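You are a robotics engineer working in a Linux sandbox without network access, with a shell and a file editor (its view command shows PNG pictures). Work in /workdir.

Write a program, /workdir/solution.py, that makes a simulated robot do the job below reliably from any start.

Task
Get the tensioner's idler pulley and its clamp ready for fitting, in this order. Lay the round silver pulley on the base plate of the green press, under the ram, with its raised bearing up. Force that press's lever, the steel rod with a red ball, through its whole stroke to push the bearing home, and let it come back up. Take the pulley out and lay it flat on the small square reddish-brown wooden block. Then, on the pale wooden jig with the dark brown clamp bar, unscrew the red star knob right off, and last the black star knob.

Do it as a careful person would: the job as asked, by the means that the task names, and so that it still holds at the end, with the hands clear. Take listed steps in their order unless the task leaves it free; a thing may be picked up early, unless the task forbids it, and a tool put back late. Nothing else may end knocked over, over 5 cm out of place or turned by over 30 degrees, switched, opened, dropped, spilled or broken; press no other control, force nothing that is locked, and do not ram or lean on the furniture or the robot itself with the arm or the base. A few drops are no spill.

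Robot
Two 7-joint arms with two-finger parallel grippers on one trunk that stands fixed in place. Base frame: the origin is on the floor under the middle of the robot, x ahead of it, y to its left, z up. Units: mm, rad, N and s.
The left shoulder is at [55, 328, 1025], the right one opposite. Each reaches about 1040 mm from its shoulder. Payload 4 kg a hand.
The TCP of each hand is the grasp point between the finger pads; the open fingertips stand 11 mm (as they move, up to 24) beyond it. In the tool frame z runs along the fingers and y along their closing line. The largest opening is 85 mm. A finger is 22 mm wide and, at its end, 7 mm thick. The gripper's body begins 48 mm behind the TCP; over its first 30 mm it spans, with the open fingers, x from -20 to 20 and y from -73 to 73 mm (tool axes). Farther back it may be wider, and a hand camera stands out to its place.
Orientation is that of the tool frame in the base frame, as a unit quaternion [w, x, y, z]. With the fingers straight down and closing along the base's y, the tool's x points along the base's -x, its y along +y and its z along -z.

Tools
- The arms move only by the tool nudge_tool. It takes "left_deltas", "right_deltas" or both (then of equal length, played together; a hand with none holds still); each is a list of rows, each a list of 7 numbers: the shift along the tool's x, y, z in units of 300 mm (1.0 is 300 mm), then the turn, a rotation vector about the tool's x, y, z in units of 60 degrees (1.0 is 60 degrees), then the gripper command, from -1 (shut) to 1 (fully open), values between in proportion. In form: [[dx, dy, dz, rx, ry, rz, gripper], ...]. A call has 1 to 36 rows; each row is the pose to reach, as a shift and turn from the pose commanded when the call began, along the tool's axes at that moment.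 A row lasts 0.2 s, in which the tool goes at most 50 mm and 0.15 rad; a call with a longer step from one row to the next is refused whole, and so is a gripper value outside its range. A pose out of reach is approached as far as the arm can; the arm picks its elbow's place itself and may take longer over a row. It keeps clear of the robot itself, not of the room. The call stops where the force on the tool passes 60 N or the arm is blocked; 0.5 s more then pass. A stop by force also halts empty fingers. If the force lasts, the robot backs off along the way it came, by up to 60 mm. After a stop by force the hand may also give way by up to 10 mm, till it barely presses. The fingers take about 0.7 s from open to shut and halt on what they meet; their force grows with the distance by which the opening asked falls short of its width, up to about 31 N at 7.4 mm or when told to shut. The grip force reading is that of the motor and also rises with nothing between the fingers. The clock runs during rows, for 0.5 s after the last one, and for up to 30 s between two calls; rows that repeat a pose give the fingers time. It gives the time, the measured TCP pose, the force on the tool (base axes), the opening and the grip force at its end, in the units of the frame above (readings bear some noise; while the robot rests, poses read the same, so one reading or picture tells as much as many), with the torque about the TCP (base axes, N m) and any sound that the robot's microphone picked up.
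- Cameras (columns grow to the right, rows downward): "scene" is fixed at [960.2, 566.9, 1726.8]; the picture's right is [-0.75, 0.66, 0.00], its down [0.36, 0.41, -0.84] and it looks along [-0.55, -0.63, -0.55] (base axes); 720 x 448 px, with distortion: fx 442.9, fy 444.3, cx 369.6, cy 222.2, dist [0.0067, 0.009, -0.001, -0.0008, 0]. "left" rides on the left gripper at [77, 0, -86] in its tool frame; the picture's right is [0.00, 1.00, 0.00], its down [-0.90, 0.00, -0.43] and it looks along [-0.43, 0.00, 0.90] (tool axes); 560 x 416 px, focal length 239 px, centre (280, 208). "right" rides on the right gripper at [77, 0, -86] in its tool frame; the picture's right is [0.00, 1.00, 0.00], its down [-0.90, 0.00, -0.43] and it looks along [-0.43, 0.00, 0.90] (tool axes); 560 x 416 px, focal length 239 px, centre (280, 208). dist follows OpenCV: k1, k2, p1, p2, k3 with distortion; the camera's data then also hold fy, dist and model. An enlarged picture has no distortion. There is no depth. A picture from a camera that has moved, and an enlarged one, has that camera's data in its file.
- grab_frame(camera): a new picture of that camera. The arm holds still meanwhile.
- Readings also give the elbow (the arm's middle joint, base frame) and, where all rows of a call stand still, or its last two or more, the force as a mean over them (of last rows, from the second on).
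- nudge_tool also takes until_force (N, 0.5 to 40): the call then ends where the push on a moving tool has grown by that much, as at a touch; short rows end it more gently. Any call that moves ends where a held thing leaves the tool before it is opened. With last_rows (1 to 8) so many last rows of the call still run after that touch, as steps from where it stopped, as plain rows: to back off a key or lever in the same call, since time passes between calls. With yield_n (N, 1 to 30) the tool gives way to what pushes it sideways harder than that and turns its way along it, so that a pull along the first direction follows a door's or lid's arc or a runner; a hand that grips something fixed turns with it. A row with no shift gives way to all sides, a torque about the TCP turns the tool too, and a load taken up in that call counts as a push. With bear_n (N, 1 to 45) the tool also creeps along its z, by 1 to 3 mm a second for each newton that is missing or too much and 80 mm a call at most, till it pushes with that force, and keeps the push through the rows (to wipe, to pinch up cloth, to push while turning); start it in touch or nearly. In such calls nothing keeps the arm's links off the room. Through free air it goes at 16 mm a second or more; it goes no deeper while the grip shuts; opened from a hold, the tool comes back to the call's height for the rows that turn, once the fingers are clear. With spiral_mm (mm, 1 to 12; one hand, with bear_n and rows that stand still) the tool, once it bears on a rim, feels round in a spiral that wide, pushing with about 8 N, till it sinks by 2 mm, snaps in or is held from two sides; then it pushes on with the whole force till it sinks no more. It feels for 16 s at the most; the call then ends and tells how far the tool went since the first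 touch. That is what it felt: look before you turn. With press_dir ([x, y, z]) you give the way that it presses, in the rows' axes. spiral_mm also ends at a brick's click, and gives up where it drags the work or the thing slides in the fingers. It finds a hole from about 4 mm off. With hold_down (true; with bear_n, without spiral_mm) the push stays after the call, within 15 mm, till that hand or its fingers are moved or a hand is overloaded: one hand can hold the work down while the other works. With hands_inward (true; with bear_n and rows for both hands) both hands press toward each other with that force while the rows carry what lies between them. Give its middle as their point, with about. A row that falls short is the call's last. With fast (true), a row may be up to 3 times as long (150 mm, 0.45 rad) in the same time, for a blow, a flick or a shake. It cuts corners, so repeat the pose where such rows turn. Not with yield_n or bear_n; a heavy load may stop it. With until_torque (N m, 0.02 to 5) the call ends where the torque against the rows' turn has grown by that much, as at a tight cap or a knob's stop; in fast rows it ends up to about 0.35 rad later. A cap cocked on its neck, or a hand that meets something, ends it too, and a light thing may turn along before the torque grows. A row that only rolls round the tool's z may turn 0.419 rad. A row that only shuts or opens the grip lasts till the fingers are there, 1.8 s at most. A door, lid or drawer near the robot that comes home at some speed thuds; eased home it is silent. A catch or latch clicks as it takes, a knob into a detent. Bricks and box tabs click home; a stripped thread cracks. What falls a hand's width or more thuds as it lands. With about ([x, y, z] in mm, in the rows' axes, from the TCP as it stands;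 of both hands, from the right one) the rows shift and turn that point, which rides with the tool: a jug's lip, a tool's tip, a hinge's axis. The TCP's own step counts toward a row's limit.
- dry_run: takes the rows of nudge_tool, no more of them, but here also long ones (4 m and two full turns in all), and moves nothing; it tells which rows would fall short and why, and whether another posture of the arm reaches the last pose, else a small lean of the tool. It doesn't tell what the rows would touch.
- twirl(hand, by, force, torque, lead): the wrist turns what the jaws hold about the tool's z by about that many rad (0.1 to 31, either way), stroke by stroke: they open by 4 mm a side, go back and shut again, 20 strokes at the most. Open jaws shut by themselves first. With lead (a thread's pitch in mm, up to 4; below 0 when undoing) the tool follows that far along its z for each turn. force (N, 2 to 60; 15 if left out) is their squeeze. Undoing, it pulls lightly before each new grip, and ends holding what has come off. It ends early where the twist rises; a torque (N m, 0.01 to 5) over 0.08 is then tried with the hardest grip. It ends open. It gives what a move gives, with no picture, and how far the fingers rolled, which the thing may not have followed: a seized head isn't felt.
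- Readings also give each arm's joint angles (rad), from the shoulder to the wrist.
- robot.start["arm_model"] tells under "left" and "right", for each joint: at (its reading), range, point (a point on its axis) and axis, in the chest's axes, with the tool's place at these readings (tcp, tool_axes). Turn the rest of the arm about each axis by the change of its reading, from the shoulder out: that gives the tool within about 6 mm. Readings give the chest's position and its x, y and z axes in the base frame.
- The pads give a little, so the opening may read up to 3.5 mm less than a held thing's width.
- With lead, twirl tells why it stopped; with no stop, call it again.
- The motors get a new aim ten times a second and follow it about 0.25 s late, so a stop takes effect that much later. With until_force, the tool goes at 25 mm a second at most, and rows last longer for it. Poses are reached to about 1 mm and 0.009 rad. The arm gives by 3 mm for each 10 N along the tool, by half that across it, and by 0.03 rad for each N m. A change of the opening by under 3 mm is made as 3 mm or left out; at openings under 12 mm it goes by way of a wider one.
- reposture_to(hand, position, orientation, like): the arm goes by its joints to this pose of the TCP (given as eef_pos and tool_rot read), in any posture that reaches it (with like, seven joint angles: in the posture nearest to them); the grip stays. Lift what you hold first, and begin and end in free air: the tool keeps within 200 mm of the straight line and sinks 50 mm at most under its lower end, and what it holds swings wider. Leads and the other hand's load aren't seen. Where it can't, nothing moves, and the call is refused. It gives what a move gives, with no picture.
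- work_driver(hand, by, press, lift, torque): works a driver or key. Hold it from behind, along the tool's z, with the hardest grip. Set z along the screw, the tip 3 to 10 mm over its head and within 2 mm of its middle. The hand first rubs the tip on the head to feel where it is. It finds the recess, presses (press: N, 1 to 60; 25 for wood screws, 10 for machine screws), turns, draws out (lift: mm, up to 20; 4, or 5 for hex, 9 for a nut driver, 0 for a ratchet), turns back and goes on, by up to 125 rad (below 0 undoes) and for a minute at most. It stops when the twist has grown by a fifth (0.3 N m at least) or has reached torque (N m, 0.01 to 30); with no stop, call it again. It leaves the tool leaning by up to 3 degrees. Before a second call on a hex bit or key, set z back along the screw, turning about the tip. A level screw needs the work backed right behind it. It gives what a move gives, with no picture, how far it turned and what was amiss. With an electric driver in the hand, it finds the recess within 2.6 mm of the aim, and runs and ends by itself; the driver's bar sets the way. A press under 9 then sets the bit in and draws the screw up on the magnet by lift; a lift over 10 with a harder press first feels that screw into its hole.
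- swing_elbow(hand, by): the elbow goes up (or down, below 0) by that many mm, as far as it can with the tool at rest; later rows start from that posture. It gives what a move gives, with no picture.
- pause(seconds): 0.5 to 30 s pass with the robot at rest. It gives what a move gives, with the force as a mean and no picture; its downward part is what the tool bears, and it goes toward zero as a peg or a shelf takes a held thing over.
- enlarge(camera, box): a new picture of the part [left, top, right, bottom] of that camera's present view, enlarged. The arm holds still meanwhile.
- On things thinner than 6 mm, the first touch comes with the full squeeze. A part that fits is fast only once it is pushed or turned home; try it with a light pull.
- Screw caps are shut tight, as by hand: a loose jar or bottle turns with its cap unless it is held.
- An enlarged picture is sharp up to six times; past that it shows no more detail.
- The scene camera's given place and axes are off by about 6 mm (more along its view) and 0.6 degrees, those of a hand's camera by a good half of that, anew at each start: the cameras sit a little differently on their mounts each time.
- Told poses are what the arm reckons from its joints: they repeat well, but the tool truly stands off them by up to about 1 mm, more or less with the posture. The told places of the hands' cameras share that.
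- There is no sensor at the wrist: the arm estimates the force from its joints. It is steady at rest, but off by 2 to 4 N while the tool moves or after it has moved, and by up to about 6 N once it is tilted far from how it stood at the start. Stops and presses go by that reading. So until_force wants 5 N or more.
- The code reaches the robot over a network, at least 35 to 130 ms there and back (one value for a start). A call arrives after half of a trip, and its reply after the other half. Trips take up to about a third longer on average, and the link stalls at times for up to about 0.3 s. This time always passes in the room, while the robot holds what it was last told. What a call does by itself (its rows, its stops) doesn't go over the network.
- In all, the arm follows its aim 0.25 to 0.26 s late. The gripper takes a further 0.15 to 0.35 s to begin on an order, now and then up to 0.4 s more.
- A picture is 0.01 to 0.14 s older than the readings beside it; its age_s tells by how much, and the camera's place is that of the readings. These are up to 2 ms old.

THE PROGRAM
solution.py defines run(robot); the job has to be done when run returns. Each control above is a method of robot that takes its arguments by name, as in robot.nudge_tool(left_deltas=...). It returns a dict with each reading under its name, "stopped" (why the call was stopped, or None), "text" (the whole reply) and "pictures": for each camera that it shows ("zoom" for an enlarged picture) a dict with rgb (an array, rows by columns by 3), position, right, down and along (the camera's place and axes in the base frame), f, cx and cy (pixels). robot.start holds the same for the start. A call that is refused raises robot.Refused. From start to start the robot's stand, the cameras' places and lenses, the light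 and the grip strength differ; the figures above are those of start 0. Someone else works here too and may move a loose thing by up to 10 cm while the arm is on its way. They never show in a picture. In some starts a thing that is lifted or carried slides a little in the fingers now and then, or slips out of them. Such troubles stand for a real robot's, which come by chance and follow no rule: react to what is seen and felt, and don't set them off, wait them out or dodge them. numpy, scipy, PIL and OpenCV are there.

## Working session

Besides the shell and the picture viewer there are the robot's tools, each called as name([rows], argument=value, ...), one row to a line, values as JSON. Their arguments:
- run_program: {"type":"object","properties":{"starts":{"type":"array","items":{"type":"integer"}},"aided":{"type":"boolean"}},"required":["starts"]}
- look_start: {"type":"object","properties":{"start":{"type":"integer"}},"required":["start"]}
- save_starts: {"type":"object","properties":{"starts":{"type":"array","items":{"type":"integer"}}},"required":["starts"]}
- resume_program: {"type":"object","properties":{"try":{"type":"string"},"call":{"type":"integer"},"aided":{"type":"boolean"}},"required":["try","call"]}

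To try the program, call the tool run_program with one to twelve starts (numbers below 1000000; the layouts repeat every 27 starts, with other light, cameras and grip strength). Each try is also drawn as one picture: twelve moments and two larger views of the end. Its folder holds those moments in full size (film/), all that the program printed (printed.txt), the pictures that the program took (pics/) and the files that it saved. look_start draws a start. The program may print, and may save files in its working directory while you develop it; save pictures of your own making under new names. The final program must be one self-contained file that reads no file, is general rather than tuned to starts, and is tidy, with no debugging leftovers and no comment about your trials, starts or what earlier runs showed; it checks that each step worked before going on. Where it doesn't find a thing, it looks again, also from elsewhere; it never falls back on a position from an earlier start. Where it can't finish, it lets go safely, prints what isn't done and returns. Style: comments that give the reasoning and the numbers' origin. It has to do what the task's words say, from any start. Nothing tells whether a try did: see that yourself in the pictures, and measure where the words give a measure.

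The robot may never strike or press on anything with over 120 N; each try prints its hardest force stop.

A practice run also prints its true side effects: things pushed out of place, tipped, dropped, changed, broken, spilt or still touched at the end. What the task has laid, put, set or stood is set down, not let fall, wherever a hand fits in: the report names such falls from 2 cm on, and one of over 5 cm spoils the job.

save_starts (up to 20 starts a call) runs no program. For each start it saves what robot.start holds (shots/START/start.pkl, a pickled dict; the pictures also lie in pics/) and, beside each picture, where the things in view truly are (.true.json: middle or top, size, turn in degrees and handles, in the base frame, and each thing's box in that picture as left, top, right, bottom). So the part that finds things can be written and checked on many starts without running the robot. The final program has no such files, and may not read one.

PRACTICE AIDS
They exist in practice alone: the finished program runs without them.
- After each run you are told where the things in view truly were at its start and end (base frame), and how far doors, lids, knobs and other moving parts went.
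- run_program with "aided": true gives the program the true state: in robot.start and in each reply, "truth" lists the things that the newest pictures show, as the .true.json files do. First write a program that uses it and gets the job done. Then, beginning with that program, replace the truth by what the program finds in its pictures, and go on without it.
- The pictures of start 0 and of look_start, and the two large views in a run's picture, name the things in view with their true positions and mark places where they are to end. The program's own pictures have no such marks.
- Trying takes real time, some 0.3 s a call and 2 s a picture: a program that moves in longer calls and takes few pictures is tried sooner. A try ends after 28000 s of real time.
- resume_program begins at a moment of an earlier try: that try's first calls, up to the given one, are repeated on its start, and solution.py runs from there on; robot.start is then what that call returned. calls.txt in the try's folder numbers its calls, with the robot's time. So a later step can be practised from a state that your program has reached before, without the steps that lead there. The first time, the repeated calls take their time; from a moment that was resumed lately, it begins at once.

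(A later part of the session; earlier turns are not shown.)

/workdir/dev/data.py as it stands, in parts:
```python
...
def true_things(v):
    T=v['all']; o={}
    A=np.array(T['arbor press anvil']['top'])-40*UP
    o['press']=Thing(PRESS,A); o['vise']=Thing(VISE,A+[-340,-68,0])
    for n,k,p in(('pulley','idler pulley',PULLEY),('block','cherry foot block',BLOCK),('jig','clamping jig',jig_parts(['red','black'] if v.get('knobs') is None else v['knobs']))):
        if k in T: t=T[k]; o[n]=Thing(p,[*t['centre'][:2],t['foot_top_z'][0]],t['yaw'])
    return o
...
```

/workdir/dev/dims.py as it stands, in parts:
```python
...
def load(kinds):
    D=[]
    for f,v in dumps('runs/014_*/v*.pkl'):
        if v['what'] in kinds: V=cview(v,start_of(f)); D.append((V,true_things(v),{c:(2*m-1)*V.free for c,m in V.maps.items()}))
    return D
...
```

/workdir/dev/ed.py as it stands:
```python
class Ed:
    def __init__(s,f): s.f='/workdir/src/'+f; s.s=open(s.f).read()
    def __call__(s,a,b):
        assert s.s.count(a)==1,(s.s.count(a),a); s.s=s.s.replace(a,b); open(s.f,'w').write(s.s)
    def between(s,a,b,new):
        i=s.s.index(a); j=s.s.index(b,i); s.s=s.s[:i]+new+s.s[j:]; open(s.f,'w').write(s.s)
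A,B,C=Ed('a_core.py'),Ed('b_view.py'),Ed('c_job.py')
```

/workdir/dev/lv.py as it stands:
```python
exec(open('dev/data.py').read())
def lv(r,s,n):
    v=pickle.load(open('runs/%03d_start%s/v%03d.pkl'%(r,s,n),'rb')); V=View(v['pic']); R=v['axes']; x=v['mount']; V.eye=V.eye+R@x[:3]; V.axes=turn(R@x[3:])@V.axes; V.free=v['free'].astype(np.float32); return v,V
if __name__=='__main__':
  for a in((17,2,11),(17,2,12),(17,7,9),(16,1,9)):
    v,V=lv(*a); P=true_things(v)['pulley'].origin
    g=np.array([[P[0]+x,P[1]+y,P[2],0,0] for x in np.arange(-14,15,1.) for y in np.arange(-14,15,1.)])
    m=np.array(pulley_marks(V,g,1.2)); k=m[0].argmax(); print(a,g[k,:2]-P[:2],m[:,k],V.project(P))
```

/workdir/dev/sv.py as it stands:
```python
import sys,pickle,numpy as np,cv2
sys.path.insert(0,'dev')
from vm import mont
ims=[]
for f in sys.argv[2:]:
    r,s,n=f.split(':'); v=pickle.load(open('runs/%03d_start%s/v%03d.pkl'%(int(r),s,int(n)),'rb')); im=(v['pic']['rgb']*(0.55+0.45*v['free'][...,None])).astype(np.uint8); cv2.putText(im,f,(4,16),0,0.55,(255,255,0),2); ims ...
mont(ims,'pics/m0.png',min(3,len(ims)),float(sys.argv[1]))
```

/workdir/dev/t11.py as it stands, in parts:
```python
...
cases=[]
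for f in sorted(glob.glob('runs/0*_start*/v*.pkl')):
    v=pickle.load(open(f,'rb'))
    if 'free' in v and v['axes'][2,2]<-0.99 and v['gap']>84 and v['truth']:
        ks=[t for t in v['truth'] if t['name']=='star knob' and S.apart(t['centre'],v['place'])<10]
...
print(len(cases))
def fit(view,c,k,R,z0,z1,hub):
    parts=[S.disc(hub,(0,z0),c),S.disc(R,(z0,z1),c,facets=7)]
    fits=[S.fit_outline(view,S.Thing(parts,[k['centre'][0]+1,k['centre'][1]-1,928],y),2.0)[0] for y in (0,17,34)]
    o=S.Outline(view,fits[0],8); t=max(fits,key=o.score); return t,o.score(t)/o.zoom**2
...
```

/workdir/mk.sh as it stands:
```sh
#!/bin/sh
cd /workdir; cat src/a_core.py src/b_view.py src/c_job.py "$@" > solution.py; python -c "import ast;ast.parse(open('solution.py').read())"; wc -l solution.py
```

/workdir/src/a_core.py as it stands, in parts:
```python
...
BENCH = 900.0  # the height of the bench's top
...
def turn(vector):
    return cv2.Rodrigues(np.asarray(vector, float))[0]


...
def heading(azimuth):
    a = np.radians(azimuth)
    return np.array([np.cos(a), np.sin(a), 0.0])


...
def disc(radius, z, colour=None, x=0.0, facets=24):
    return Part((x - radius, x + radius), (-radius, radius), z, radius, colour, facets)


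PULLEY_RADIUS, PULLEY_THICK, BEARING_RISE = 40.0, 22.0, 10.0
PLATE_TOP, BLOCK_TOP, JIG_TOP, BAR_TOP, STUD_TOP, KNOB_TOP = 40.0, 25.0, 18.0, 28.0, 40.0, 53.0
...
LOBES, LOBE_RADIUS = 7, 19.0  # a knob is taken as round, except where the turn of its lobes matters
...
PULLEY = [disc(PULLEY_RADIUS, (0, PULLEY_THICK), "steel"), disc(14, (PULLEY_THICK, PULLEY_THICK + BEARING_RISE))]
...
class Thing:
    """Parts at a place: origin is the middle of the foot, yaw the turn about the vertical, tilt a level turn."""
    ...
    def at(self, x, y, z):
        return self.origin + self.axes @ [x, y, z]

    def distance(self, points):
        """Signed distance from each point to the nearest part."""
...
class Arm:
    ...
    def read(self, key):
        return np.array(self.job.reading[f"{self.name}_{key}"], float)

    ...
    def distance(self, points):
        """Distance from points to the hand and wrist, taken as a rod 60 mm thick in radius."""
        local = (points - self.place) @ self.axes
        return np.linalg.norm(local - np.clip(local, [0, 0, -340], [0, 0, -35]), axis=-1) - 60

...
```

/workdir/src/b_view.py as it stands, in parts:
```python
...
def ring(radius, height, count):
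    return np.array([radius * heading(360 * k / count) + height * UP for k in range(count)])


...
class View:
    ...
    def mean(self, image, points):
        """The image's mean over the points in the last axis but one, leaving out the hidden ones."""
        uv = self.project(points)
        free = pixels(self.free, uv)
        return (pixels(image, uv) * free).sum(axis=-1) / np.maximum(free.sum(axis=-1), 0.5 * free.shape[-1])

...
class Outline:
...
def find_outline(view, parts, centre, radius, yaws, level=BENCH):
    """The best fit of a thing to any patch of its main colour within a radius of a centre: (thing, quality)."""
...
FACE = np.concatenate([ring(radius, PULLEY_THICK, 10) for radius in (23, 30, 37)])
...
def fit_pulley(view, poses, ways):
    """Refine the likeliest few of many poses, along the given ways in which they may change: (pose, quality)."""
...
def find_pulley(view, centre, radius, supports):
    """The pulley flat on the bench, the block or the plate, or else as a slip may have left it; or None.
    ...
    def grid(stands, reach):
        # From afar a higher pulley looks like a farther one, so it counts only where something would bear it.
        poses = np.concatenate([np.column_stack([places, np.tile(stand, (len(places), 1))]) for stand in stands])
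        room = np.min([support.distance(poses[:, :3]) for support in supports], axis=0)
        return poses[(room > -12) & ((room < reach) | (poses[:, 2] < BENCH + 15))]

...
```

run_program(starts=[17,41,42,0,43], aided=true)

```text
start 17: the program ran to its end; ended at 691 s after 188 calls; force stops 0; side effects: none; picture: runs/028_start17/film.png
truly, at the start (base frame, mm): idler pulley middle [570.0, -25.0, 911.0], turned 0.0 degrees; arbor press anvil top [730.0, -10.0, 940.0], turned 180.0 degrees; arbor press lever middle [680.0, -79.0, 1191.0], turned to -0.0 degrees (shut 0.0, open 115.0); cherry foot block middle [590.0, 110.0, 912.0], turned 0.0 degrees; clamping jig middle [420.0, 210.0, 920.0], turned 90.0 degrees; vise handle middle [390.0, -256.0, 950.0], turned to 0.0 degrees (shut 0.0, open 4080.0); star knob middle [420.0, 256.0, 941.0], turned 90.0 degrees; steel flat bar middle [350.0, 410.0, 904.0], turned 0.0 degrees; vise jaw middle [390.0, -161.0, 963.0], slid to 0.0 (shut 0.0, open 68.0); jig clamp bar middle [420.0, 210.0, 923.0], turned 90.0 degrees; star knob middle [420.0, 166.0, 941.0], turned 90.0 degrees; mill file middle [450.0, 490.0, 911.0], turned 0.0 degrees; pulley bearing middle [570.0, -25.0, 926.0], slid to 0.0 (shut 0.0, open 10.0)
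truly, at the end (base frame, mm): idler pulley middle [570.0, -25.0, 911.0], turned 0.0 degrees; arbor press anvil top [730.0, -10.0, 940.0], turned 180.0 degrees; arbor press lever middle [680.0, -79.0, 1191.0], turned to -0.0 degrees (shut 0.0, open 115.0); cherry foot block middle [590.0, 110.0, 912.0], turned 0.0 degrees; clamping jig middle [422.0, 209.0, 920.0], turned 92.0 degrees; mill file middle [450.0, 490.0, 911.0], turned 0.0 degrees; vise handle middle [390.0, -256.0, 950.0], turned to 0.0 degrees (shut 0.0, open 4080.0); steel flat bar middle [350.0, 410.0, 904.0], turned 0.0 degrees; star knob middle [509.0, 257.0, 913.0], turned -21.0 degrees; jig clamp bar middle [422.0, 209.0, 923.0], turned 92.0 degrees; vise jaw middle [390.0, -161.0, 963.0], slid to 0.0 (shut 0.0, open 68.0); star knob middle [512.0, 165.0, 913.0], turned -20.0 degrees
truly, parts that move: arbor press lever turns from 0 (shut) to 115 (open) degrees: -0 at the start, -0 to -0 on the way, -0 at the end; vise handle turns from 0 (shut) to 4080 (open) degrees: 0 at the start, 0 to 0 on the way, 0 at the end; vise jaw slides from 0 (shut) to 68 (open) mm: 0 at the start, 0 to 0 on the way, 0 at the end; pulley bearing slides from 0 (shut) to 10 (open) mm: 0 at the start, 0 to 0 on the way, 0 at the end; arbor press ram slides from 0 (shut) to 40 (open) mm: -0 at the start, -0 to -0 on the way, -0 at the end; island bench top left drawer slides from 0 (shut) to 370 (open) mm: 0 at the start, 0 to 0 on the way, 0 at the end; copper rivet slides from 0 (shut) to 5 (open) mm: 0 at the start, 0 to 0 on the way, 0 at the end; rivet press ram slides from 0 (shut) to 32 (open) mm: -0 at the start, -0 to -0 on the way, -0 at the end
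W r e 0 err [0.2 1.2] ph -12 turn 22 jig [1. 0.] 91.0
W r e 0 err [0.4 1.2] ph -12 turn 38 jig [ 0. -1.] 91.0
W l e 0 err [-0.3  1. ] ph -10 turn 0 jig [0. 0.] 92.0
W l e 10.5 err [-0.   0.8] ph -11 turn 24 jig [-1.  0.] 92.0
W l e 10.5 err [-0.   1.2] ph -12 turn 37 jig [0. 0.] 92.0
Done.

start 41: the program ran to its end; ended at 717 s after 203 calls; force stops 0; side effects: none; picture: runs/028_start41/film.png
truly, at the start (base frame, mm): idler pulley middle [570.0, -25.0, 911.0], turned 0.0 degrees; arbor press anvil top [730.0, -10.0, 940.0], turned 180.0 degrees; arbor press lever middle [680.0, -79.0, 1191.0], turned to -0.0 degrees (shut 0.0, open 115.0); cherry foot block middle [590.0, 110.0, 912.0], turned 0.0 degrees; clamping jig middle [420.0, 210.0, 920.0], turned 90.0 degrees; vise handle middle [390.0, -256.0, 950.0], turned to 0.0 degrees (shut 0.0, open 4080.0); star knob middle [420.0, 256.0, 941.0], turned 90.0 degrees; steel flat bar middle [350.0, 410.0, 904.0], turned 0.0 degrees; vise jaw middle [390.0, -161.0, 963.0], slid to 0.0 (shut 0.0, open 68.0); jig clamp bar middle [420.0, 210.0, 923.0], turned 90.0 degrees; star knob middle [420.0, 166.0, 941.0], turned 90.0 degrees; mill file middle [450.0, 490.0, 911.0], turned 0.0 degrees; pulley bearing middle [570.0, -25.0, 926.0], slid to 0.0 (shut 0.0, open 10.0)
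truly, at the end (base frame, mm): idler pulley middle [570.0, -25.0, 911.0], turned 0.0 degrees; arbor press anvil top [730.0, -10.0, 940.0], turned 180.0 degrees; arbor press lever middle [680.0, -79.0, 1191.0], turned to -0.0 degrees (shut 0.0, open 115.0); cherry foot block middle [590.0, 110.0, 912.0], turned 0.0 degrees; clamping jig middle [425.0, 212.0, 920.0], turned 87.0 degrees; mill file middle [450.0, 490.0, 911.0], turned 0.0 degrees; vise handle middle [390.0, -256.0, 950.0], turned to 0.0 degrees (shut 0.0, open 4080.0); steel flat bar middle [350.0, 410.0, 904.0], turned 0.0 degrees; star knob middle [519.0, 251.0, 913.0], turned -12.0 degrees; jig clamp bar middle [426.0, 212.0, 923.0], turned 87.0 degrees; vise jaw middle [390.0, -161.0, 963.0], slid to 0.0 (shut 0.0, open 68.0); star knob middle [515.0, 165.0, 913.0], turned 9.0 degrees
truly, parts that move: arbor press lever turns from 0 (shut) to 115 (open) degrees: -0 at the start, -0 to -0 on the way, -0 at the end; vise handle turns from 0 (shut) to 4080 (open) degrees: 0 at the start, 0 to 0 on the way, 0 at the end; vise jaw slides from 0 (shut) to 68 (open) mm: 0 at the start, 0 to 0 on the way, 0 at the end; pulley bearing slides from 0 (shut) to 10 (open) mm: 0 at the start, 0 to 0 on the way, 0 at the end; arbor press ram slides from 0 (shut) to 40 (open) mm: -0 at the start, -0 to -0 on the way, -0 at the end; island bench top left drawer slides from 0 (shut) to 370 (open) mm: 0 at the start, 0 to 0 on the way, 0 at the end; copper rivet slides from 0 (shut) to 5 (open) mm: 0 at the start, 0 to 0 on the way, 0 at the end; rivet press ram slides from 0 (shut) to 32 (open) mm: -0 at the start, -0 to -0 on the way, -0 at the end
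W r e 0 err [-1.6 -0.1] ph -12 turn 5 jig [0. 0.] 90.0
W r e 10.5 err [-1.6 -0.9] ph -10 turn 30 jig [0. 0.] 90.0
W r e 10.5 err [-1.2 -1.2] ph -17 turn 37 jig [0. 0.] 90.0
W l e 0 err [-0.4 -2.4] ph -12 turn 0 jig [0. 0.] 90.0
W l e 10.5 err [-0.2 -1.3] ph -11 turn 26 jig [1. 1.] 89.0
W l e 10.5 err [-0.3 -3. ] ph -15 turn 38 jig [2. 1.] 88.0
Done.

start 42: the program ran to its end; ended at 736 s after 227 calls; force stops 0; side effects: none; picture: runs/028_start42/film.png
truly, at the start (base frame, mm): idler pulley middle [570.0, -25.0, 911.0], turned 0.0 degrees; arbor press anvil top [730.0, -10.0, 940.0], turned 180.0 degrees; arbor press lever middle [680.0, -79.0, 1191.0], turned to -0.0 degrees (shut 0.0, open 115.0); cherry foot block middle [590.0, 110.0, 912.0], turned 0.0 degrees; clamping jig middle [420.0, 210.0, 920.0], turned 90.0 degrees; vise handle middle [390.0, -256.0, 950.0], turned to 0.0 degrees (shut 0.0, open 4080.0); star knob middle [420.0, 256.0, 941.0], turned 90.0 degrees; steel flat bar middle [350.0, 410.0, 904.0], turned 0.0 degrees; vise jaw middle [390.0, -161.0, 963.0], slid to 0.0 (shut 0.0, open 68.0); jig clamp bar middle [420.0, 210.0, 923.0], turned 90.0 degrees; star knob middle [420.0, 166.0, 941.0], turned 90.0 degrees; mill file middle [450.0, 490.0, 911.0], turned 0.0 degrees; pulley bearing middle [570.0, -25.0, 926.0], slid to 0.0 (shut 0.0, open 10.0)
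truly, at the end (base frame, mm): idler pulley middle [570.0, -25.0, 911.0], turned 0.0 degrees; arbor press anvil top [730.0, -10.0, 940.0], turned 180.0 degrees; arbor press lever middle [680.0, -79.0, 1191.0], turned to -0.0 degrees (shut 0.0, open 115.0); cherry foot block middle [590.0, 110.0, 912.0], turned 0.0 degrees; clamping jig middle [421.0, 210.0, 920.0], turned 92.0 degrees; mill file middle [450.0, 490.0, 911.0], turned 0.0 degrees; vise handle middle [390.0, -256.0, 950.0], turned to 0.0 degrees (shut 0.0, open 4080.0); steel flat bar middle [350.0, 410.0, 904.0], turned 0.0 degrees; star knob middle [511.0, 257.0, 913.0], turned 35.0 degrees; jig clamp bar middle [421.0, 210.0, 923.0], turned 92.0 degrees; vise jaw middle [390.0, -161.0, 963.0], slid to 0.0 (shut 0.0, open 68.0); star knob middle [510.0, 168.0, 913.0], turned 51.0 degrees
truly, parts that move: arbor press lever turns from 0 (shut) to 115 (open) degrees: -0 at the start, -0 to -0 on the way, -0 at the end; vise handle turns from 0 (shut) to 4080 (open) degrees: 0 at the start, 0 to 0 on the way, 0 at the end; vise jaw slides from 0 (shut) to 68 (open) mm: 0 at the start, 0 to 0 on the way, 0 at the end; pulley bearing slides from 0 (shut) to 10 (open) mm: 0 at the start, 0 to 0 on the way, 0 at the end; arbor press ram slides from 0 (shut) to 40 (open) mm: -0 at the start, -0 to -0 on the way, -0 at the end; island bench top left drawer slides from 0 (shut) to 370 (open) mm: 0 at the start, 0 to 0 on the way, 0 at the end; rivet press ram slides from 0 (shut) to 32 (open) mm: -0 at the start, -0 to -0 on the way, -0 at the end; rivet press lever turns from 0 (shut) to 92 (open) degrees: -0 at the start, -0 to -0 on the way, -0 at the end
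W r e 0 err [ 0. -0.] ph -12 turn 3 jig [0. 0.] 90.0
W r e 10.5 err [0.3 0.5] ph -13 turn 25 jig [1. 0.] 91.0
W r e 10.5 err [0.8 0.3] ph -15 turn 37 jig [0. 0.] 91.0
W r e 9 err [0.8 1.2] ph -8 turn 38 jig [0. 0.] 91.0
W l e 0 err [0.6 0.7] ph -9 turn 0 jig [-1.  0.] 92.0
W l e 10.5 err [0.7 0.1] ph -7 turn 30 jig [0. 0.] 92.0
W l e 10.5 err [ 0.5 -0.1] ph -18 turn 37 jig [0. 0.] 92.0
W l e 9 err [-0.1  0.7] ph -10 turn 36 jig [0. 0.] 92.0
Done.

start 0: the program ran to its end; ended at 675 s after 164 calls; force stops 0; side effects: none; picture: runs/028_start0/film.png
truly, at the start (base frame, mm): idler pulley middle [570.0, -75.0, 911.0], turned 0.0 degrees; arbor press anvil top [730.0, -60.0, 940.0], turned 180.0 degrees; arbor press lever middle [680.0, -129.0, 1191.0], turned to -0.0 degrees (shut 0.0, open 115.0); cherry foot block middle [590.0, 60.0, 912.0], turned 0.0 degrees; clamping jig middle [420.0, 160.0, 920.0], turned 90.0 degrees; vise handle middle [390.0, -306.0, 950.0], turned to 0.0 degrees (shut 0.0, open 4080.0); vise jaw middle [390.0, -211.0, 963.0], slid to 0.0 (shut 0.0, open 68.0); steel flat bar middle [350.0, 360.0, 904.0], turned 0.0 degrees; star knob middle [420.0, 206.0, 941.0], turned 90.0 degrees; mill file middle [450.0, 440.0, 911.0], turned 0.0 degrees; jig clamp bar middle [420.0, 160.0, 923.0], turned 90.0 degrees; star knob middle [420.0, 116.0, 941.0], turned 90.0 degrees; pulley bearing middle [570.0, -75.0, 926.0], slid to 0.0 (shut 0.0, open 10.0)
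truly, at the end (base frame, mm): idler pulley middle [570.0, -75.0, 911.0], turned 0.0 degrees; arbor press anvil top [730.0, -60.0, 940.0], turned 180.0 degrees; arbor press lever middle [680.0, -129.0, 1191.0], turned to -0.0 degrees (shut 0.0, open 115.0); cherry foot block middle [590.0, 60.0, 912.0], turned 0.0 degrees; clamping jig middle [422.0, 160.0, 920.0], turned 90.0 degrees; vise handle middle [390.0, -306.0, 950.0], turned to 0.0 degrees (shut 0.0, open 4080.0); mill file middle [450.0, 440.0, 911.0], turned 0.0 degrees; steel flat bar middle [350.0, 360.0, 904.0], turned 0.0 degrees; vise jaw middle [390.0, -211.0, 963.0], slid to 0.0 (shut 0.0, open 68.0); star knob middle [512.0, 203.0, 913.0], turned -9.0 degrees; jig clamp bar middle [422.0, 161.0, 923.0], turned 90.0 degrees; star knob middle [513.0, 116.0, 913.0], turned -30.0 degrees; pulley bearing middle [570.0, -75.0, 926.0], slid to 0.0 (shut 0.0, open 10.0); arbor press ram middle [730.0, -60.0, 1117.0], slid to -0.0 (shut 0.0, open 40.0)
truly, parts that move: arbor press lever turns from 0 (shut) to 115 (open) degrees: -0 at the start, -0 to -0 on the way, -0 at the end; vise handle turns from 0 (shut) to 4080 (open) degrees: 0 at the start, 0 to 0 on the way, 0 at the end; vise jaw slides from 0 (shut) to 68 (open) mm: 0 at the start, 0 to 0 on the way, 0 at the end; pulley bearing slides from 0 (shut) to 10 (open) mm: 0 at the start, 0 to 0 on the way, 0 at the end; arbor press ram slides from 0 (shut) to 40 (open) mm: -0 at the start, -0 to -0 on the way, -0 at the end; island bench top left drawer slides from 0 (shut) to 370 (open) mm: 0 at the start, 0 to 0 on the way, 0 at the end; rivet press ram slides from 0 (shut) to 32 (open) mm: -0 at the start, -0 to -0 on the way, -0 at the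 end; rivet press lever turns from 0 (shut) to 92 (open) degrees: -0 at the start, -0 to -0 on the way, -0 at the end
W r e 0 err [0.1 0. ] ph -15 turn 37 jig [0. 0.] 90.0
W l e 0 err [0.9 0.4] ph -10 turn 25 jig [0. 0.] 91.0
W l e 0 err [0.8 0.2] ph -13 turn 37 jig [0. 0.] 91.0
Done.

start 43: the program ran to its end; ended at 671 s after 163 calls; force stops 0; side effects: none; picture: runs/028_start43/film.png
truly, at the start (base frame, mm): idler pulley middle [570.0, -25.0, 911.0], turned 0.0 degrees; arbor press anvil top [730.0, -10.0, 940.0], turned 180.0 degrees; arbor press lever middle [680.0, -79.0, 1191.0], turned to -0.0 degrees (shut 0.0, open 115.0); cherry foot block middle [590.0, 110.0, 912.0], turned 0.0 degrees; clamping jig middle [420.0, 210.0, 920.0], turned 90.0 degrees; vise handle middle [390.0, -256.0, 950.0], turned to 0.0 degrees (shut 0.0, open 4080.0); star knob middle [420.0, 256.0, 941.0], turned 90.0 degrees; steel flat bar middle [350.0, 410.0, 904.0], turned 0.0 degrees; vise jaw middle [390.0, -161.0, 963.0], slid to 0.0 (shut 0.0, open 68.0); jig clamp bar middle [420.0, 210.0, 923.0], turned 90.0 degrees; star knob middle [420.0, 166.0, 941.0], turned 90.0 degrees; mill file middle [450.0, 490.0, 911.0], turned 0.0 degrees; pulley bearing middle [570.0, -25.0, 926.0], slid to 0.0 (shut 0.0, open 10.0)
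truly, at the end (base frame, mm): idler pulley middle [570.0, -25.0, 911.0], turned 0.0 degrees; arbor press anvil top [730.0, -10.0, 940.0], turned 180.0 degrees; arbor press lever middle [680.0, -79.0, 1191.0], turned to -0.0 degrees (shut 0.0, open 115.0); cherry foot block middle [590.0, 110.0, 912.0], turned 0.0 degrees; clamping jig middle [421.0, 211.0, 920.0], turned 90.0 degrees; mill file middle [450.0, 490.0, 911.0], turned 0.0 degrees; vise handle middle [390.0, -256.0, 950.0], turned to 0.0 degrees (shut 0.0, open 4080.0); steel flat bar middle [350.0, 410.0, 904.0], turned 0.0 degrees; star knob middle [512.0, 253.0, 913.0], turned -12.0 degrees; jig clamp bar middle [421.0, 211.0, 923.0], turned 90.0 degrees; vise jaw middle [390.0, -161.0, 963.0], slid to 0.0 (shut 0.0, open 68.0); star knob middle [514.0, 164.0, 913.0], turned -23.0 degrees
truly, parts that move: arbor press lever turns from 0 (shut) to 115 (open) degrees: -0 at the start, -0 to -0 on the way, -0 at the end; vise handle turns from 0 (shut) to 4080 (open) degrees: 0 at the start, 0 to 0 on the way, 0 at the end; vise jaw slides from 0 (shut) to 68 (open) mm: 0 at the start, 0 to 0 on the way, 0 at the end; pulley bearing slides from 0 (shut) to 10 (open) mm: 0 at the start, 0 to 0 on the way, 0 at the end; arbor press ram slides from 0 (shut) to 40 (open) mm: -0 at the start, -0 to -0 on the way, -0 at the end; island bench top left drawer slides from 0 (shut) to 370 (open) mm: 0 at the start, 0 to 0 on the way, 0 at the end; rivet press ram slides from 0 (shut) to 32 (open) mm: -0 at the start, -0 to -0 on the way, -0 at the end; rivet press lever turns from 0 (shut) to 92 (open) degrees: -0 at the start, -0 to -0 on the way, -0 at the end
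W r e 0 err [0.1 2.1] ph -14 turn 37 jig [0. 0.] 90.0
W l e 0 err [ 2.1 -0.4] ph -13 turn 24 jig [0. 0.] 90.0
W l e 0 err [1.5 0.8] ph -15 turn 37 jig [0. 0.] 90.0
Done.
```

```bash
cd /workdir && ./mk.sh && cat > dev/t12.py <<'E'
exec(open('dev/t11.py').read().split("def fit(")[0].replace("v['gap']>84","v['gap']>50").replace("'runs/0*_start*/v*.pkl'","'runs/028_start*/v*.pkl'").replace("<10]","<10 and 927<t['centre'][2]]"))
from multiprocessing import Pool
def one(a):
    R,z0,z1,hub=a; E=[]
    for n,c,view,k in cases:
        parts=[S.disc(hub,(0,z0),c),S.disc(R,(z0,z1),c,facets=7)]
        t,q=S.find_outline(view,parts,k['centre'],15,(0,17,34),928.)
        E.append([(t.yaw+180-k['yaw']+12.9)%(360/7)-25.7,q*100,c=='red'])
    E=np.array(E); return a,[(E[E[:,-1]==r,0].mean().round(1),E[E[:,-1]==r,0].std().round(1),np.abs(E[E[:,-1]==r,0]).max().round(1),E[E[:,-1]==r,1].min().round()) for r in (1,0)]
with Pool(4) as p:
    for a,r in p.map(one,[(R,z0,z1,h) for R in (18.5,19,19.5) for z0,z1 in ((12,25),(14,26),(16,26),(12,26),(10,26)) for h in (9,)]): print(a,np.array(r).ravel())
E
python dev/t12.py
```

```text
1322 solution.py
35
(18.5, 12, 25, 9) [ 0.4  1.2  2.3 92.   0.6  1.5  2.9 79. ]
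(18.5, 14, 26, 9) [ 0.4  1.2  2.8 92.   0.5  1.7  3.1 79. ]
(18.5, 16, 26, 9) [ 0.3  1.2  2.5 93.   0.4  0.9  2.4 80. ]
(18.5, 12, 26, 9) [-0.2  1.8  3.1 91.   0.5  2.2  4.8 79. ]
(18.5, 10, 26, 9) [ 0.4  2.3  4.7 89.   1.   2.4  4.5 78. ]
(19, 12, 25, 9) [ 0.3  2.4  5.1 89.   1.7  2.4  5.9 78. ]
(19, 14, 26, 9) [-0.8  2.3  5.5 89.   2.8  2.8  8.  78. ]
(19, 16, 26, 9) [-0.3  1.7  3.4 90.   1.5  2.2  5.9 79. ]
(19, 12, 26, 9) [-0.5  4.5  8.9 87.   3.   3.9 10.9 77. ]
(19, 10, 26, 9) [ 3.3  7.8 13.2 86.   4.9  5.1 13.5 75. ]
(19.5, 12, 25, 9) [ 0.4 10.8 25.6 85.   6.5  5.5 16.4 76. ]
(19.5, 14, 26, 9) [ 2.2 12.3 24.1 85.   6.5  5.6 17.  76. ]
(19.5, 16, 26, 9) [-0.7  3.5  8.3 86.   4.8  4.3 11.3 77. ]
(19.5, 12, 26, 9) [ 9.7 13.2 25.2 84.   9.   8.2 25.2 74. ]
(19.5, 10, 26, 9) [10.7 13.5 24.4 83.   8.1 11.4 25.2 74. ]
```

```bash
cd /workdir && sed -i 's/for R in (18.5,19,19.5) for z0,z1 in ((12,25),(14,26),(16,26),(12,26),(10,26))/for R in (17.5,18,18.5) for z0,z1 in ((12,25),(15,25),(16,26))/; s#runs/028_start#runs/0*_start#' dev/t12.py && sed -i "s#.replace(\"'runs/0\*_start\*/v\*.pkl'\",\"'runs/0\*_start\*/v\*.pkl'\")##" dev/t12.py && python dev/t12.py
```

```text
62
(17.5, 12, 25, 9) [-1.   4.8  9.7 79.   0.8  2.2  4.8 81. ]
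(17.5, 15, 25, 9) [-1.6  4.9 11.9 74.   0.3  2.7  7.5 80. ]
(17.5, 16, 26, 9) [-1.8  3.7  8.  76.   0.6  2.4  8.1 81. ]
(18, 12, 25, 9) [-0.6  2.   6.7 88.   0.5  1.5  3.5 81. ]
(18, 15, 25, 9) [-1.1  2.   7.3 81.   0.4  1.1  2.5 81. ]
(18, 16, 26, 9) [-0.2  1.9  6.  83.   0.2  1.5  3.6 81. ]
(18.5, 12, 25, 9) [ 0.1  1.7  5.7 92.   0.6  1.3  2.9 79. ]
(18.5, 15, 25, 9) [-0.   2.   7.2 89.   0.2  1.   1.9 81. ]
(18.5, 16, 26, 9) [ 0.2  1.6  6.5 90.   0.2  0.9  2.4 80. ]
```

```bash
cd /workdir && python - <<'E'
exec(open('/workdir/dev/ed.py').read())
A('LOBES, LOBE_RADIUS = 7, 19.0','LOBES, LOBE_RADIUS = 7, 18.5')
C('''- before + 9) % pitch - 9''','''- before + 7) % pitch - 7''')
E
cat dev/t10.py; cat dev/data.py; grep -v '^[0-9]' runs/018_start9/log.txt | head -50 | cut -c1-160; python dev/sv.py 0.8 18:9:5 18:9:6 18:9:8 18:3:5 18:3:6 18:3:8
```

```text
exec(open('dev/lv.py').read().split("if __name__")[0]); import time
for a in [(17,5,n) for n in range(15,20)]+[(17,9,n) for n in range(5,10)]+[(17,2,11),(17,7,15),(17,7,16)]:
    v,V=lv(*a); T=true_things(v); t=v['all']['idler pulley']; t0=time.time()
    p=find_pulley(V,T['pulley'].origin+[20,20,0],150,[T[k] for k in('press','block','jig','vise')])
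    print(a,t['tilt'],p and ((p.at(0,0,11)-t['centre']).round(),np.degrees(p.tilt).round()),'%.1fs'%(time.time()-t0))
import pickle,glob,sys
exec(open('src/a_core.py').read()); exec(open('src/b_view.py').read())
from PIL import Image
sys.path.insert(0,'dev')
from vm import mont
np.set_printoptions(precision=2,suppress=True,linewidth=200)
def dumps(pat): 
    for f in sorted(glob.glob(pat)): yield f,pickle.load(open(f,'rb'))
def true_things(v):
    T=v['all']; o={}
    A=np.array(T['arbor press anvil']['top'])-40*UP
    o['press']=Thing(PRESS,A); o['vise']=Thing(VISE,A+[-340,-68,0])
    for n,k,p in(('pulley','idler pulley',PULLEY),('block','cherry foot block',BLOCK),('jig','clamping jig',jig_parts(['red','black'] if v.get('knobs') is None else v['knobs']))):
        if k in T: t=T[k]; o[n]=Thing(p,[*t['centre'][:2],t['foot_top_z'][0]],t['yaw'])
    return o
def start_view(s,cam):
    import json
    d=pickle.load(open(f'shots/{s}/start.pkl','rb'))
    T={}
    for c in('scene','left','right'):
        for t in json.load(open(f'shots/{s}/pics/000_{c}.true.json'))['things']: T[t['name']]=t
    v=dict(pic=d['pictures'][cam],cam=cam,all=T,knobs=None,held=False)
    if cam!='scene':
        w,x,y,z=d[cam+'_tool_rot']; v.update(place=np.array(d[cam+'_eef_pos']),axes=Rotation.from_quat([x,y,z,w]).as_matrix(),gap=d[cam+'_finger_gap'])
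    return v
_MOUNT={}
def mount(s,cam='left'):
    if (s,cam) not in _MOUNT:
        best=(np.zeros(6),0)
        vs=[v for f,v in dumps(f'runs/*_start{s}/v*.pkl') if v['cam']==cam and v['gap']>84.5 and 'place' in v] if cam=='right' or s>=40 else []
        vs=vs[::-1]+[start_view(s,cam)] if s<40 else vs
        for v in vs:
            r=mount_error(View(v['pic']),v['place'],v['axes'])
            if r[1]>best[1]: best=r
            if best[1]>0.85: break
        _MOUNT[s,cam]=best
    return _MOUNT[s,cam][0]
def cview(v,s,cal=True):
    V=View(v['pic'])
    if v['cam']!='scene':
        R=v['axes']
        if cal: x=mount(s,v['cam']); V.eye=V.eye+R@x[:3]; V.axes=turn(R@x[3:])@V.axes
        V.hide_own_hand(v['place'],R,np.clip(v['gap'],0,85))
    return V
def start_of(f): return int(f.split('_start')[1].split('/')[0])
   look 1 left mount q 0.94 
   outline q 0.95
   find press err [-0.4  2.9  0. ] yaw -0 tilt [0. 0.] 
   look 2 left mount q 0.94 
   outline q 0.96
   find press err [0.2 2.8 0. ] yaw -1 tilt [0. 0.] 
   outline q 0.76
   find vise err [-1.3 -1.4  0. ] yaw -1 tilt [0. 0.] 
   outline q 0.95
   find block err [ 0.5 -0.3  0. ] yaw -0 tilt [0. 0.] 
   outline q 0.84
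   find jig err [-0.3  0.9  0. ] yaw 0 tilt [0. 0.] 
   find pulley err [-0.1  0.9  0. ] yaw 0 tilt [0. 0.] 
   look 3 left mount q 0.94 
   fit [729.4  -8.7 900. ] 0.2 q 0.92
   plan az -60 dip 30 -> [-0.1 44.  40. ] az -80
   look 4 left mount q 0.94 
   find pulley err [ 0.1 -0.1  0. ] yaw 0 tilt [0. 0.] 
STAGED DROP
   TRUE idler pulley [702.0, 107.0, 937.0] -23.0 90
   look 5 left mount q 0.94 
   find pulley LOST 
   look 6 left mount q 0.94 
   find pulley LOST 
   look 7 left mount q 0.94 
   find pulley LOST 
   look 8 left mount q 0.94 
   find pulley err [-359.8 -143.2   44.2] yaw 0 tilt [ -0.2 -60.3] 
   plan az 0 dip 25 -> [-140.    -0.5    0. ] az -80
   look 9 left mount q 0.94 
   find pulley LOST 
   plan az 0 dip 25 -> [-140.    -0.5    0. ] az -80
   look 10 left mount q 0.94 
   find pulley LOST 
   plan az 0 dip 25 -> [-140.    -0.5    0. ] az -80
   look 11 left mount q 0.94 
   find pulley LOST 
```

View /workdir/pics/m0.png

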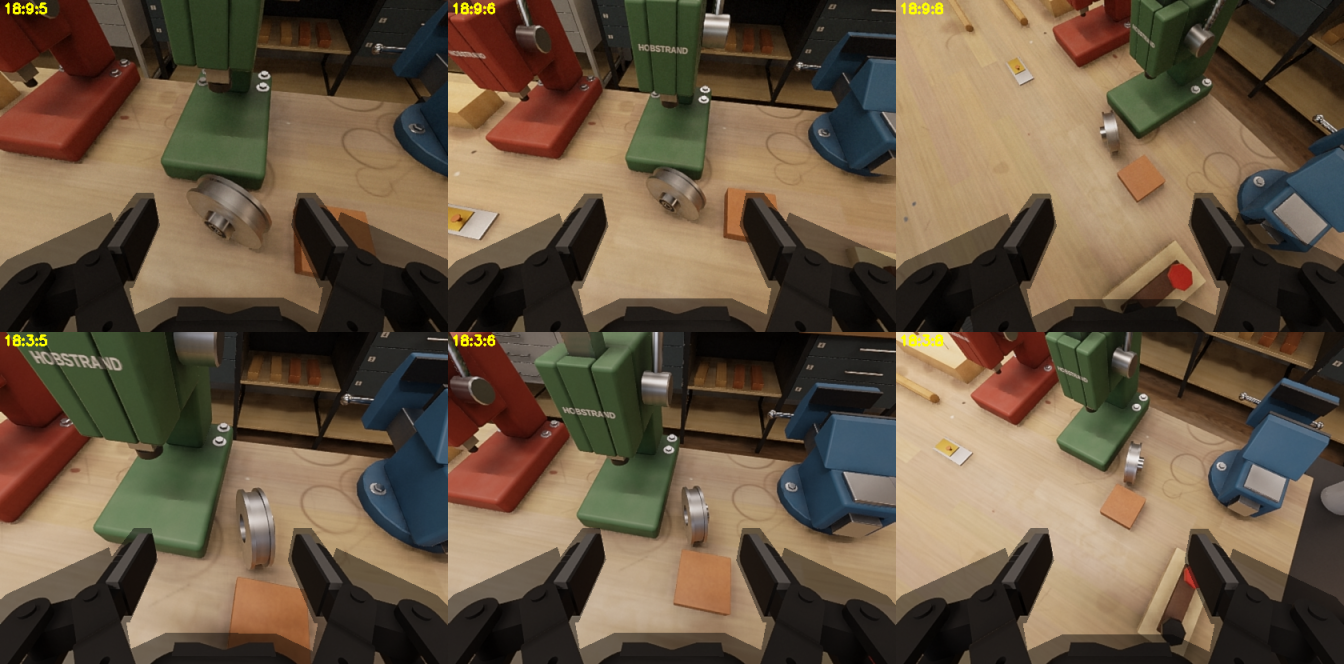

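```bash
cd /workdir && cp -r src src_bak_028 && python - <<'E'
exec(open('/workdir/dev/ed.py').read())
B('''poses[:, None, :3] + FACE[:10]) > 0.3]''','''poses[:, None, :3] + ring(18, 14, 10)) > 0.3]''')
B('''        likely = face > 0.65 and max(flush, raised) > 0.2 and np.linalg.norm(pose[3:]) < 1.1
''','''        body = pose[:3] + ring(30, PULLEY_THICK / 2, 12) @ turn([*pose[3:], 0]).T
        room = min(body[:, 2].min() - BENCH, *(support.distance(body).min() for support in supports))
        likely = face > 0.65 and max(flush, raised) > 0.2 and np.linalg.norm(pose[3:]) < 1.8 and room > -3
''')
B('def fit_pulley(view, poses, ways):','def fit_pulley(view, poses, ways, supports):')
B.between('''    levels = [(BENCH + top''','''def bearing_home''','''    # Short of lying flat, it may stand on its bearing, lean on that or on an edge, bridge the plate and the block,
    # or stand on its rim. The slopes are (tilt, height of the underside's middle).
    flat = [(BENCH + top, 0, 0) for top in (0, BLOCK_TOP, PLATE_TOP)]
    propped = [(level + BEARING_RISE, 0, 0) for level, _, _ in flat]
    slopes = [(15, 10), (21, 14), (28, 19), (41, 26), (54, 32), (72, 36), (90, 37), (15, 33), (21, PLATE_TOP + 14)]
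    leaning = [(BENCH + height, *(np.radians(tilt) * heading(azimuth)[:2]))
               for tilt, height in slopes for azimuth in range(0, 360, 20)]
    slide, tumble = np.eye(5)[:2], np.diag([1, 1, 1, 1 / 30, 1 / 30])
    pose, quality = fit_pulley(view, grid(flat, 12), slide, supports)
    for stands, reach, ways in ((propped, 15, slide), (leaning, PULLEY_RADIUS, tumble)):
        if quality < 0.6:
            fallen, better = fit_pulley(view, grid(stands, reach), ways, supports)
            if better > max(quality + 0.1, 0.6):
                pose, quality = fallen, better
    return Thing(PULLEY, pose[:3], tilt=pose[3:]) if quality > 0.5 else None


''')
B('''        return poses[(room > -12) & ((room < reach) | (poses[:, 2] < BENCH + 15))]
''','''        on_bench = poses[:, 2] < BENCH + 11 + PULLEY_RADIUS * np.sin(np.linalg.norm(poses[:, 3:], axis=1)) ** 4
        return poses[(room > -12) & ((room < reach) | on_bench)]
''')
E
cat > dev/t13.py <<'E'
exec(open('dev/lv.py').read().split("if __name__")[0]); import time,os
from multiprocessing import Pool
cv2.setNumThreads(1)
def one(f):
    p=f.split('/'); a=int(p[1][:3]),p[1].split('start')[1],int(p[2][1:4]); v=pickle.load(open(f,'rb'))
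    if 'free' not in v or v['cam']!='left' or v['held'] or not v['truth'] or 'arbor press anvil' not in v['all']: return
    v,V=lv(*a); T=true_things(v); t=v['all'].get('idler pulley')
    if t is None or len(T)<5: return
    t0=time.time(); seen=any(x['name']=='idler pulley' for x in v['truth'])
    p=find_pulley(V,T['pulley'].origin+[20,20,0],150,[T[k] for k in('press','block','jig','vise')])
    return a,seen,t.get('tilt'),p and ((p.at(0,0,11)-t['centre']).round(),np.degrees(np.linalg.norm(p.tilt)).round()),time.time()-t0
fs=sorted(f for pat in sys.argv[1:] for f in glob.glob('runs/%s/v*.pkl'%pat))
with Pool(os.cpu_count()) as P: R=[r for r in P.map(one,fs,1) if r]
ok=0
for a,seen,tilt,p,dt in R:
    if (p and np.abs(p[0]).max()<=3 and not tilt and not p[1]) or (not seen and not p): ok+=1
    else: print(a,seen,tilt,p,'%.1f'%dt)
print(ok,len(R),max(r[-1] for r in R))
E
nproc; OMP_NUM_THREADS=1 python dev/t13.py '017_*' '018_*'
```

```text
2
(17, '10', 8) True 0 None 0.7
(17, '10', 9) True 0 None 0.7
(17, '12', 8) True 0 None 0.7
(17, '12', 9) True 0 None 0.6
(17, '2', 21) True 0 (array([-3.,  6.,  0.]), np.float64(0.0)) 1.8
(17, '5', 9) True 0 (array([ 0., -4.,  0.]), np.float64(0.0)) 0.1
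(17, '5', 10) True 0 (array([ 1., -5.,  0.]), np.float64(0.0)) 0.1
(17, '5', 11) True 0 (array([-4.,  5.,  0.]), np.float64(0.0)) 0.1
(17, '5', 13) True 0 (array([ 1., -4.,  0.]), np.float64(0.0)) 0.1
(17, '5', 15) True 16 (array([-0., -1.,  0.]), np.float64(16.0)) 2.4
(17, '5', 16) True 16 (array([-0., -2., -1.]), np.float64(15.0)) 2.6
(17, '5', 17) True 16 (array([ 0., -1., -1.]), np.float64(17.0)) 2.4
(17, '5', 18) True 16 (array([ 0., -1.,  0.]), np.float64(15.0)) 2.2
(17, '5', 19) True 16 (array([ 0., -1.,  1.]), np.float64(16.0)) 2.1
(17, '5', 22) True 0 (array([-0., -5.,  0.]), np.float64(0.0)) 0.1
(17, '5', 23) True 0 (array([ 1., -6.,  0.]), np.float64(0.0)) 0.1
(17, '5', 26) True 0 (array([ 0., -4.,  0.]), np.float64(0.0)) 0.1
(17, '5', 30) True 0 (array([-1., -4.,  0.]), np.float64(0.0)) 0.1
(17, '5', 31) True 0 (array([-1., -4.,  0.]), np.float64(0.0)) 0.1
(17, '7', 1) True 0 (array([-1.,  4.,  0.]), np.float64(0.0)) 0.1
(17, '7', 10) True 0 (array([-3.,  4.,  0.]), np.float64(0.0)) 0.1
(17, '7', 11) True 0 (array([-4.,  7.,  0.]), np.float64(0.0)) 0.1
(17, '7', 13) True 0 (array([-3.,  5.,  0.]), np.float64(0.0)) 0.1
(17, '7', 15) True 26 (array([ 2., -2., -3.]), np.float64(26.0)) 2.2
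(17, '7', 16) True 26 (array([ 2., -2., -2.]), np.float64(26.0)) 2.0
(17, '7', 21) True 0 (array([-4.,  4.,  0.]), np.float64(0.0)) 0.1
(17, '7', 22) True 0 (array([-1.,  4.,  0.]), np.float64(0.0)) 0.1
(17, '9', 5) True 180 (array([-1.,  1.,  0.]), np.float64(0.0)) 0.1
(17, '9', 6) True 180 (array([ -0.,   0., -10.]), np.float64(0.0)) 0.1
(17, '9', 7) True 180 (array([-1.,  1.,  0.]), np.float64(0.0)) 0.2
(17, '9', 8) True 180 (array([-0.,  1.,  0.]), np.float64(0.0)) 0.2
(17, '9', 9) True 180 (array([-1.,  0.,  0.]), np.float64(0.0)) 0.2
(17, '9', 10) True 180 (array([-0.,  1.,  0.]), np.float64(0.0)) 0.2
(17, '9', 11) True 180 (array([-1.,  1.,  0.]), np.float64(0.0)) 0.2
(17, '9', 12) True 180 (array([-0.,  0.,  0.]), np.float64(0.0)) 0.2
(17, '9', 13) True 180 (array([-1.,  1.,  0.]), np.float64(0.0)) 0.2
(17, '9', 14) True 180 (array([-1.,  1.,  0.]), np.float64(0.0)) 0.2
(17, '9', 15) True 180 (array([-1.,  0.,  0.]), np.float64(0.0)) 0.2
(17, '9', 16) True 180 (array([-1.,  1.,  0.]), np.float64(0.0)) 0.2
(17, '9', 17) True 180 (array([-1.,  0.,  0.]), np.float64(0.0)) 0.2
(17, '9', 18) True 180 (array([-1.,  1.,  0.]), np.float64(0.0)) 0.2
(17, '9', 19) True 180 (array([  6.,  -7., -10.]), np.float64(0.0)) 0.1
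(17, '9', 20) True 180 (array([-0.,  0.,  0.]), np.float64(0.0)) 0.2
(17, '9', 21) True 180 (array([-1.,  1.,  0.]), np.float64(0.0)) 0.2
(17, '9', 22) True 180 (array([-1.,  0.,  0.]), np.float64(0.0)) 0.2
(17, '9', 23) True 180 (array([-1.,  1.,  0.]), np.float64(0.0)) 0.2
(17, '9', 24) True 180 (array([-1.,  0.,  0.]), np.float64(0.0)) 0.2
(17, '9', 25) True 180 (array([-1.,  1.,  0.]), np.float64(0.0)) 0.2
(17, '9', 26) True 180 (array([-1.,  1.,  0.]), np.float64(0.0)) 0.2
(17, '9', 27) True 180 (array([-1.,  1.,  0.]), np.float64(0.0)) 0.2
(17, '9', 28) True 180 (array([-0.,  0.,  0.]), np.float64(0.0)) 0.2
(17, '9', 29) True 180 (array([-1.,  0.,  0.]), np.float64(0.0)) 0.2
(17, '9', 30) True 180 (array([-1.,  0.,  0.]), np.float64(0.0)) 0.2
(17, '9', 31) True 180 (array([-1.,  1.,  0.]), np.float64(0.0)) 0.2
(17, '9', 32) True 180 (array([  6.,  -7., -10.]), np.float64(0.0)) 0.1
(17, '9', 33) True 180 (array([-0.,  1.,  0.]), np.float64(0.0)) 0.2
(17, '9', 34) True 180 (array([-1.,  1.,  0.]), np.float64(0.0)) 0.2
(17, '9', 35) True 180 (array([-1.,  1.,  0.]), np.float64(0.0)) 0.2
(17, '9', 36) True 180 (array([-1.,  1.,  0.]), np.float64(0.0)) 0.2
(17, '9', 37) True 180 (array([-1.,  1.,  0.]), np.float64(0.0)) 0.2
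(17, '9', 38) True 180 (array([-1.,  0.,  0.]), np.float64(0.0)) 0.2
(17, '9', 39) True 180 (array([-1.,  1.,  0.]), np.float64(0.0)) 0.2
(17, '9', 40) True 180 (array([-1.,  0.,  0.]), np.float64(0.0)) 0.2
(17, '9', 41) True 180 (array([-1.,  1.,  0.]), np.float64(0.0)) 0.2
(17, '9', 42) True 180 (array([-0.,  0.,  0.]), np.float64(0.0)) 0.2
(17, '9', 43) True 180 (array([-0.,  0.,  0.]), np.float64(0.0)) 0.2
(17, '9', 44) True 180 (array([-1.,  1.,  0.]), np.float64(0.0)) 0.2
(17, '9', 45) True 180 (array([  6.,  -6., -10.]), np.float64(0.0)) 0.1
(18, '10', 10) True 0 (array([-0.,  5.,  0.]), np.float64(0.0)) 0.1
(18, '17', 1) True 0 (array([-4., 11.,  0.]), np.float64(0.0)) 0.1
(18, '17', 2) True 0 (array([-1.,  9.,  0.]), np.float64(0.0)) 0.1
(18, '17', 4) True 0 (array([-0., -0., -3.]), np.float64(1.0)) 1.5
(18, '17', 12) True 0 (array([-8., 13.,  0.]), np.float64(0.0)) 0.1
(18, '17', 14) True 0 (array([-2.,  4.,  0.]), np.float64(0.0)) 0.1
(18, '17', 15) True 0 None 1.3
(18, '17', 17) True 0 (array([-2.,  4.,  0.]), np.float64(0.0)) 0.1
(18, '17', 18) True 0 None 1.5
(18, '17', 21) True 0 (array([-6.,  9., -5.]), np.float64(13.0)) 1.9
(18, '17', 25) True 0 None 0.7
(18, '17', 26) True 0 None 1.0
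(18, '2', 21) True 0 None 0.7
(18, '2', 22) True 0 None 0.7
(18, '24', 1) True 0 (array([ 3., -5.,  0.]), np.float64(0.0)) 0.1
(18, '24', 2) True 0 (array([ 1., -5.,  0.]), np.float64(0.0)) 0.1
(18, '24', 9) True 0 None 1.5
(18, '24', 12) True 0 None 1.5
(18, '24', 19) True 0 None 0.7
(18, '24', 20) True 0 None 0.6
(18, '3', 1) True 0 (array([ 0., -4.,  0.]), np.float64(0.0)) 0.1
(18, '3', 5) True 90 None 1.2
(18, '3', 6) True 90 None 1.2
(18, '3', 7) True 90 None 1.5
(18, '3', 8) True 90 None 1.4
(18, '3', 9) True 90 None 1.4
(18, '3', 10) True 90 None 1.4
(18, '3', 11) True 90 None 1.3
(18, '3', 12) True 90 None 1.3
(18, '3', 13) True 90 None 1.4
(18, '3', 14) True 90 None 1.3
(18, '3', 15) True 90 None 1.3
(18, '3', 16) True 90 None 1.4
(18, '3', 17) True 90 (array([-18.,  27.,   4.]), np.float64(64.0)) 1.2
(18, '3', 18) True 90 None 1.3
(18, '3', 19) True 90 None 1.2
(18, '3', 20) True 90 None 1.3
(18, '3', 21) True 90 None 1.2
(18, '3', 22) True 90 None 1.4
(18, '4', 1) True 0 (array([-2., 12.,  0.]), np.float64(0.0)) 0.1
(18, '4', 2) True 0 (array([-2.,  8.,  0.]), np.float64(0.0)) 0.1
(18, '4', 5) True 180 (array([ -2.,  -6., -10.]), np.float64(0.0)) 0.1
(18, '4', 6) True 180 (array([-1.,  1.,  0.]), np.float64(0.0)) 0.2
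(18, '4', 7) True 180 (array([-1.,  1.,  0.]), np.float64(0.0)) 0.2
(18, '4', 8) True 180 (array([-1.,  3.,  0.]), np.float64(0.0)) 0.2
(18, '4', 9) True 180 (array([-0.,  2.,  0.]), np.float64(0.0)) 0.2
(18, '4', 10) True 180 (array([-1.,  3.,  0.]), np.float64(0.0)) 0.2
(18, '4', 11) True 180 (array([-0.,  2.,  0.]), np.float64(0.0)) 0.2
(18, '4', 12) True 180 (array([-0.,  3.,  0.]), np.float64(0.0)) 0.2
(18, '4', 13) True 180 (array([-0.,  2.,  0.]), np.float64(0.0)) 0.2
(18, '4', 14) True 180 (array([-1.,  3.,  0.]), np.float64(0.0)) 0.2
(18, '4', 15) True 180 (array([  2.,  -4., -10.]), np.float64(0.0)) 0.1
(18, '4', 16) True 180 (array([-1.,  2.,  0.]), np.float64(0.0)) 0.2
(18, '4', 17) True 180 (array([-1.,  3.,  0.]), np.float64(0.0)) 0.2
(18, '4', 18) True 180 (array([-1.,  2.,  0.]), np.float64(0.0)) 0.2
(18, '4', 19) True 180 (array([-1.,  3.,  0.]), np.float64(0.0)) 0.2
(18, '4', 20) True 180 (array([-1.,  2.,  0.]), np.float64(0.0)) 0.2
(18, '4', 21) True 180 (array([-1.,  3.,  0.]), np.float64(0.0)) 0.2
(18, '4', 22) True 180 (array([  2.,  -5., -10.]), np.float64(0.0)) 0.1
(18, '4', 23) True 180 (array([-1.,  3.,  0.]), np.float64(0.0)) 0.2
(18, '4', 24) True 180 (array([-0.,  3.,  0.]), np.float64(0.0)) 0.2
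(18, '4', 25) True 180 (array([-0.,  2.,  0.]), np.float64(0.0)) 0.2
(18, '4', 26) True 180 (array([-1.,  3.,  0.]), np.float64(0.0)) 0.2
(18, '4', 27) True 180 (array([-1.,  3.,  0.]), np.float64(0.0)) 0.2
(18, '4', 28) True 180 (array([-0.,  1.,  0.]), np.float64(0.0)) 0.2
(18, '4', 35) True 0 (array([-6., 14.,  0.]), np.float64(0.0)) 0.1
(18, '4', 38) True 0 (array([-5.,  8.,  0.]), np.float64(0.0)) 0.1
(18, '9', 5) True 90 (array([ -2., -20.,  -6.]), np.float64(65.0)) 1.3
(18, '9', 6) True 90 None 1.2
(18, '9', 7) True 90 None 1.4
(18, '9', 8) True 90 None 1.3
(18, '9', 9) True 90 None 1.4
(18, '9', 10) True 90 None 1.2
(18, '9', 11) True 90 None 1.4
124 266 2.6364617347717285
```

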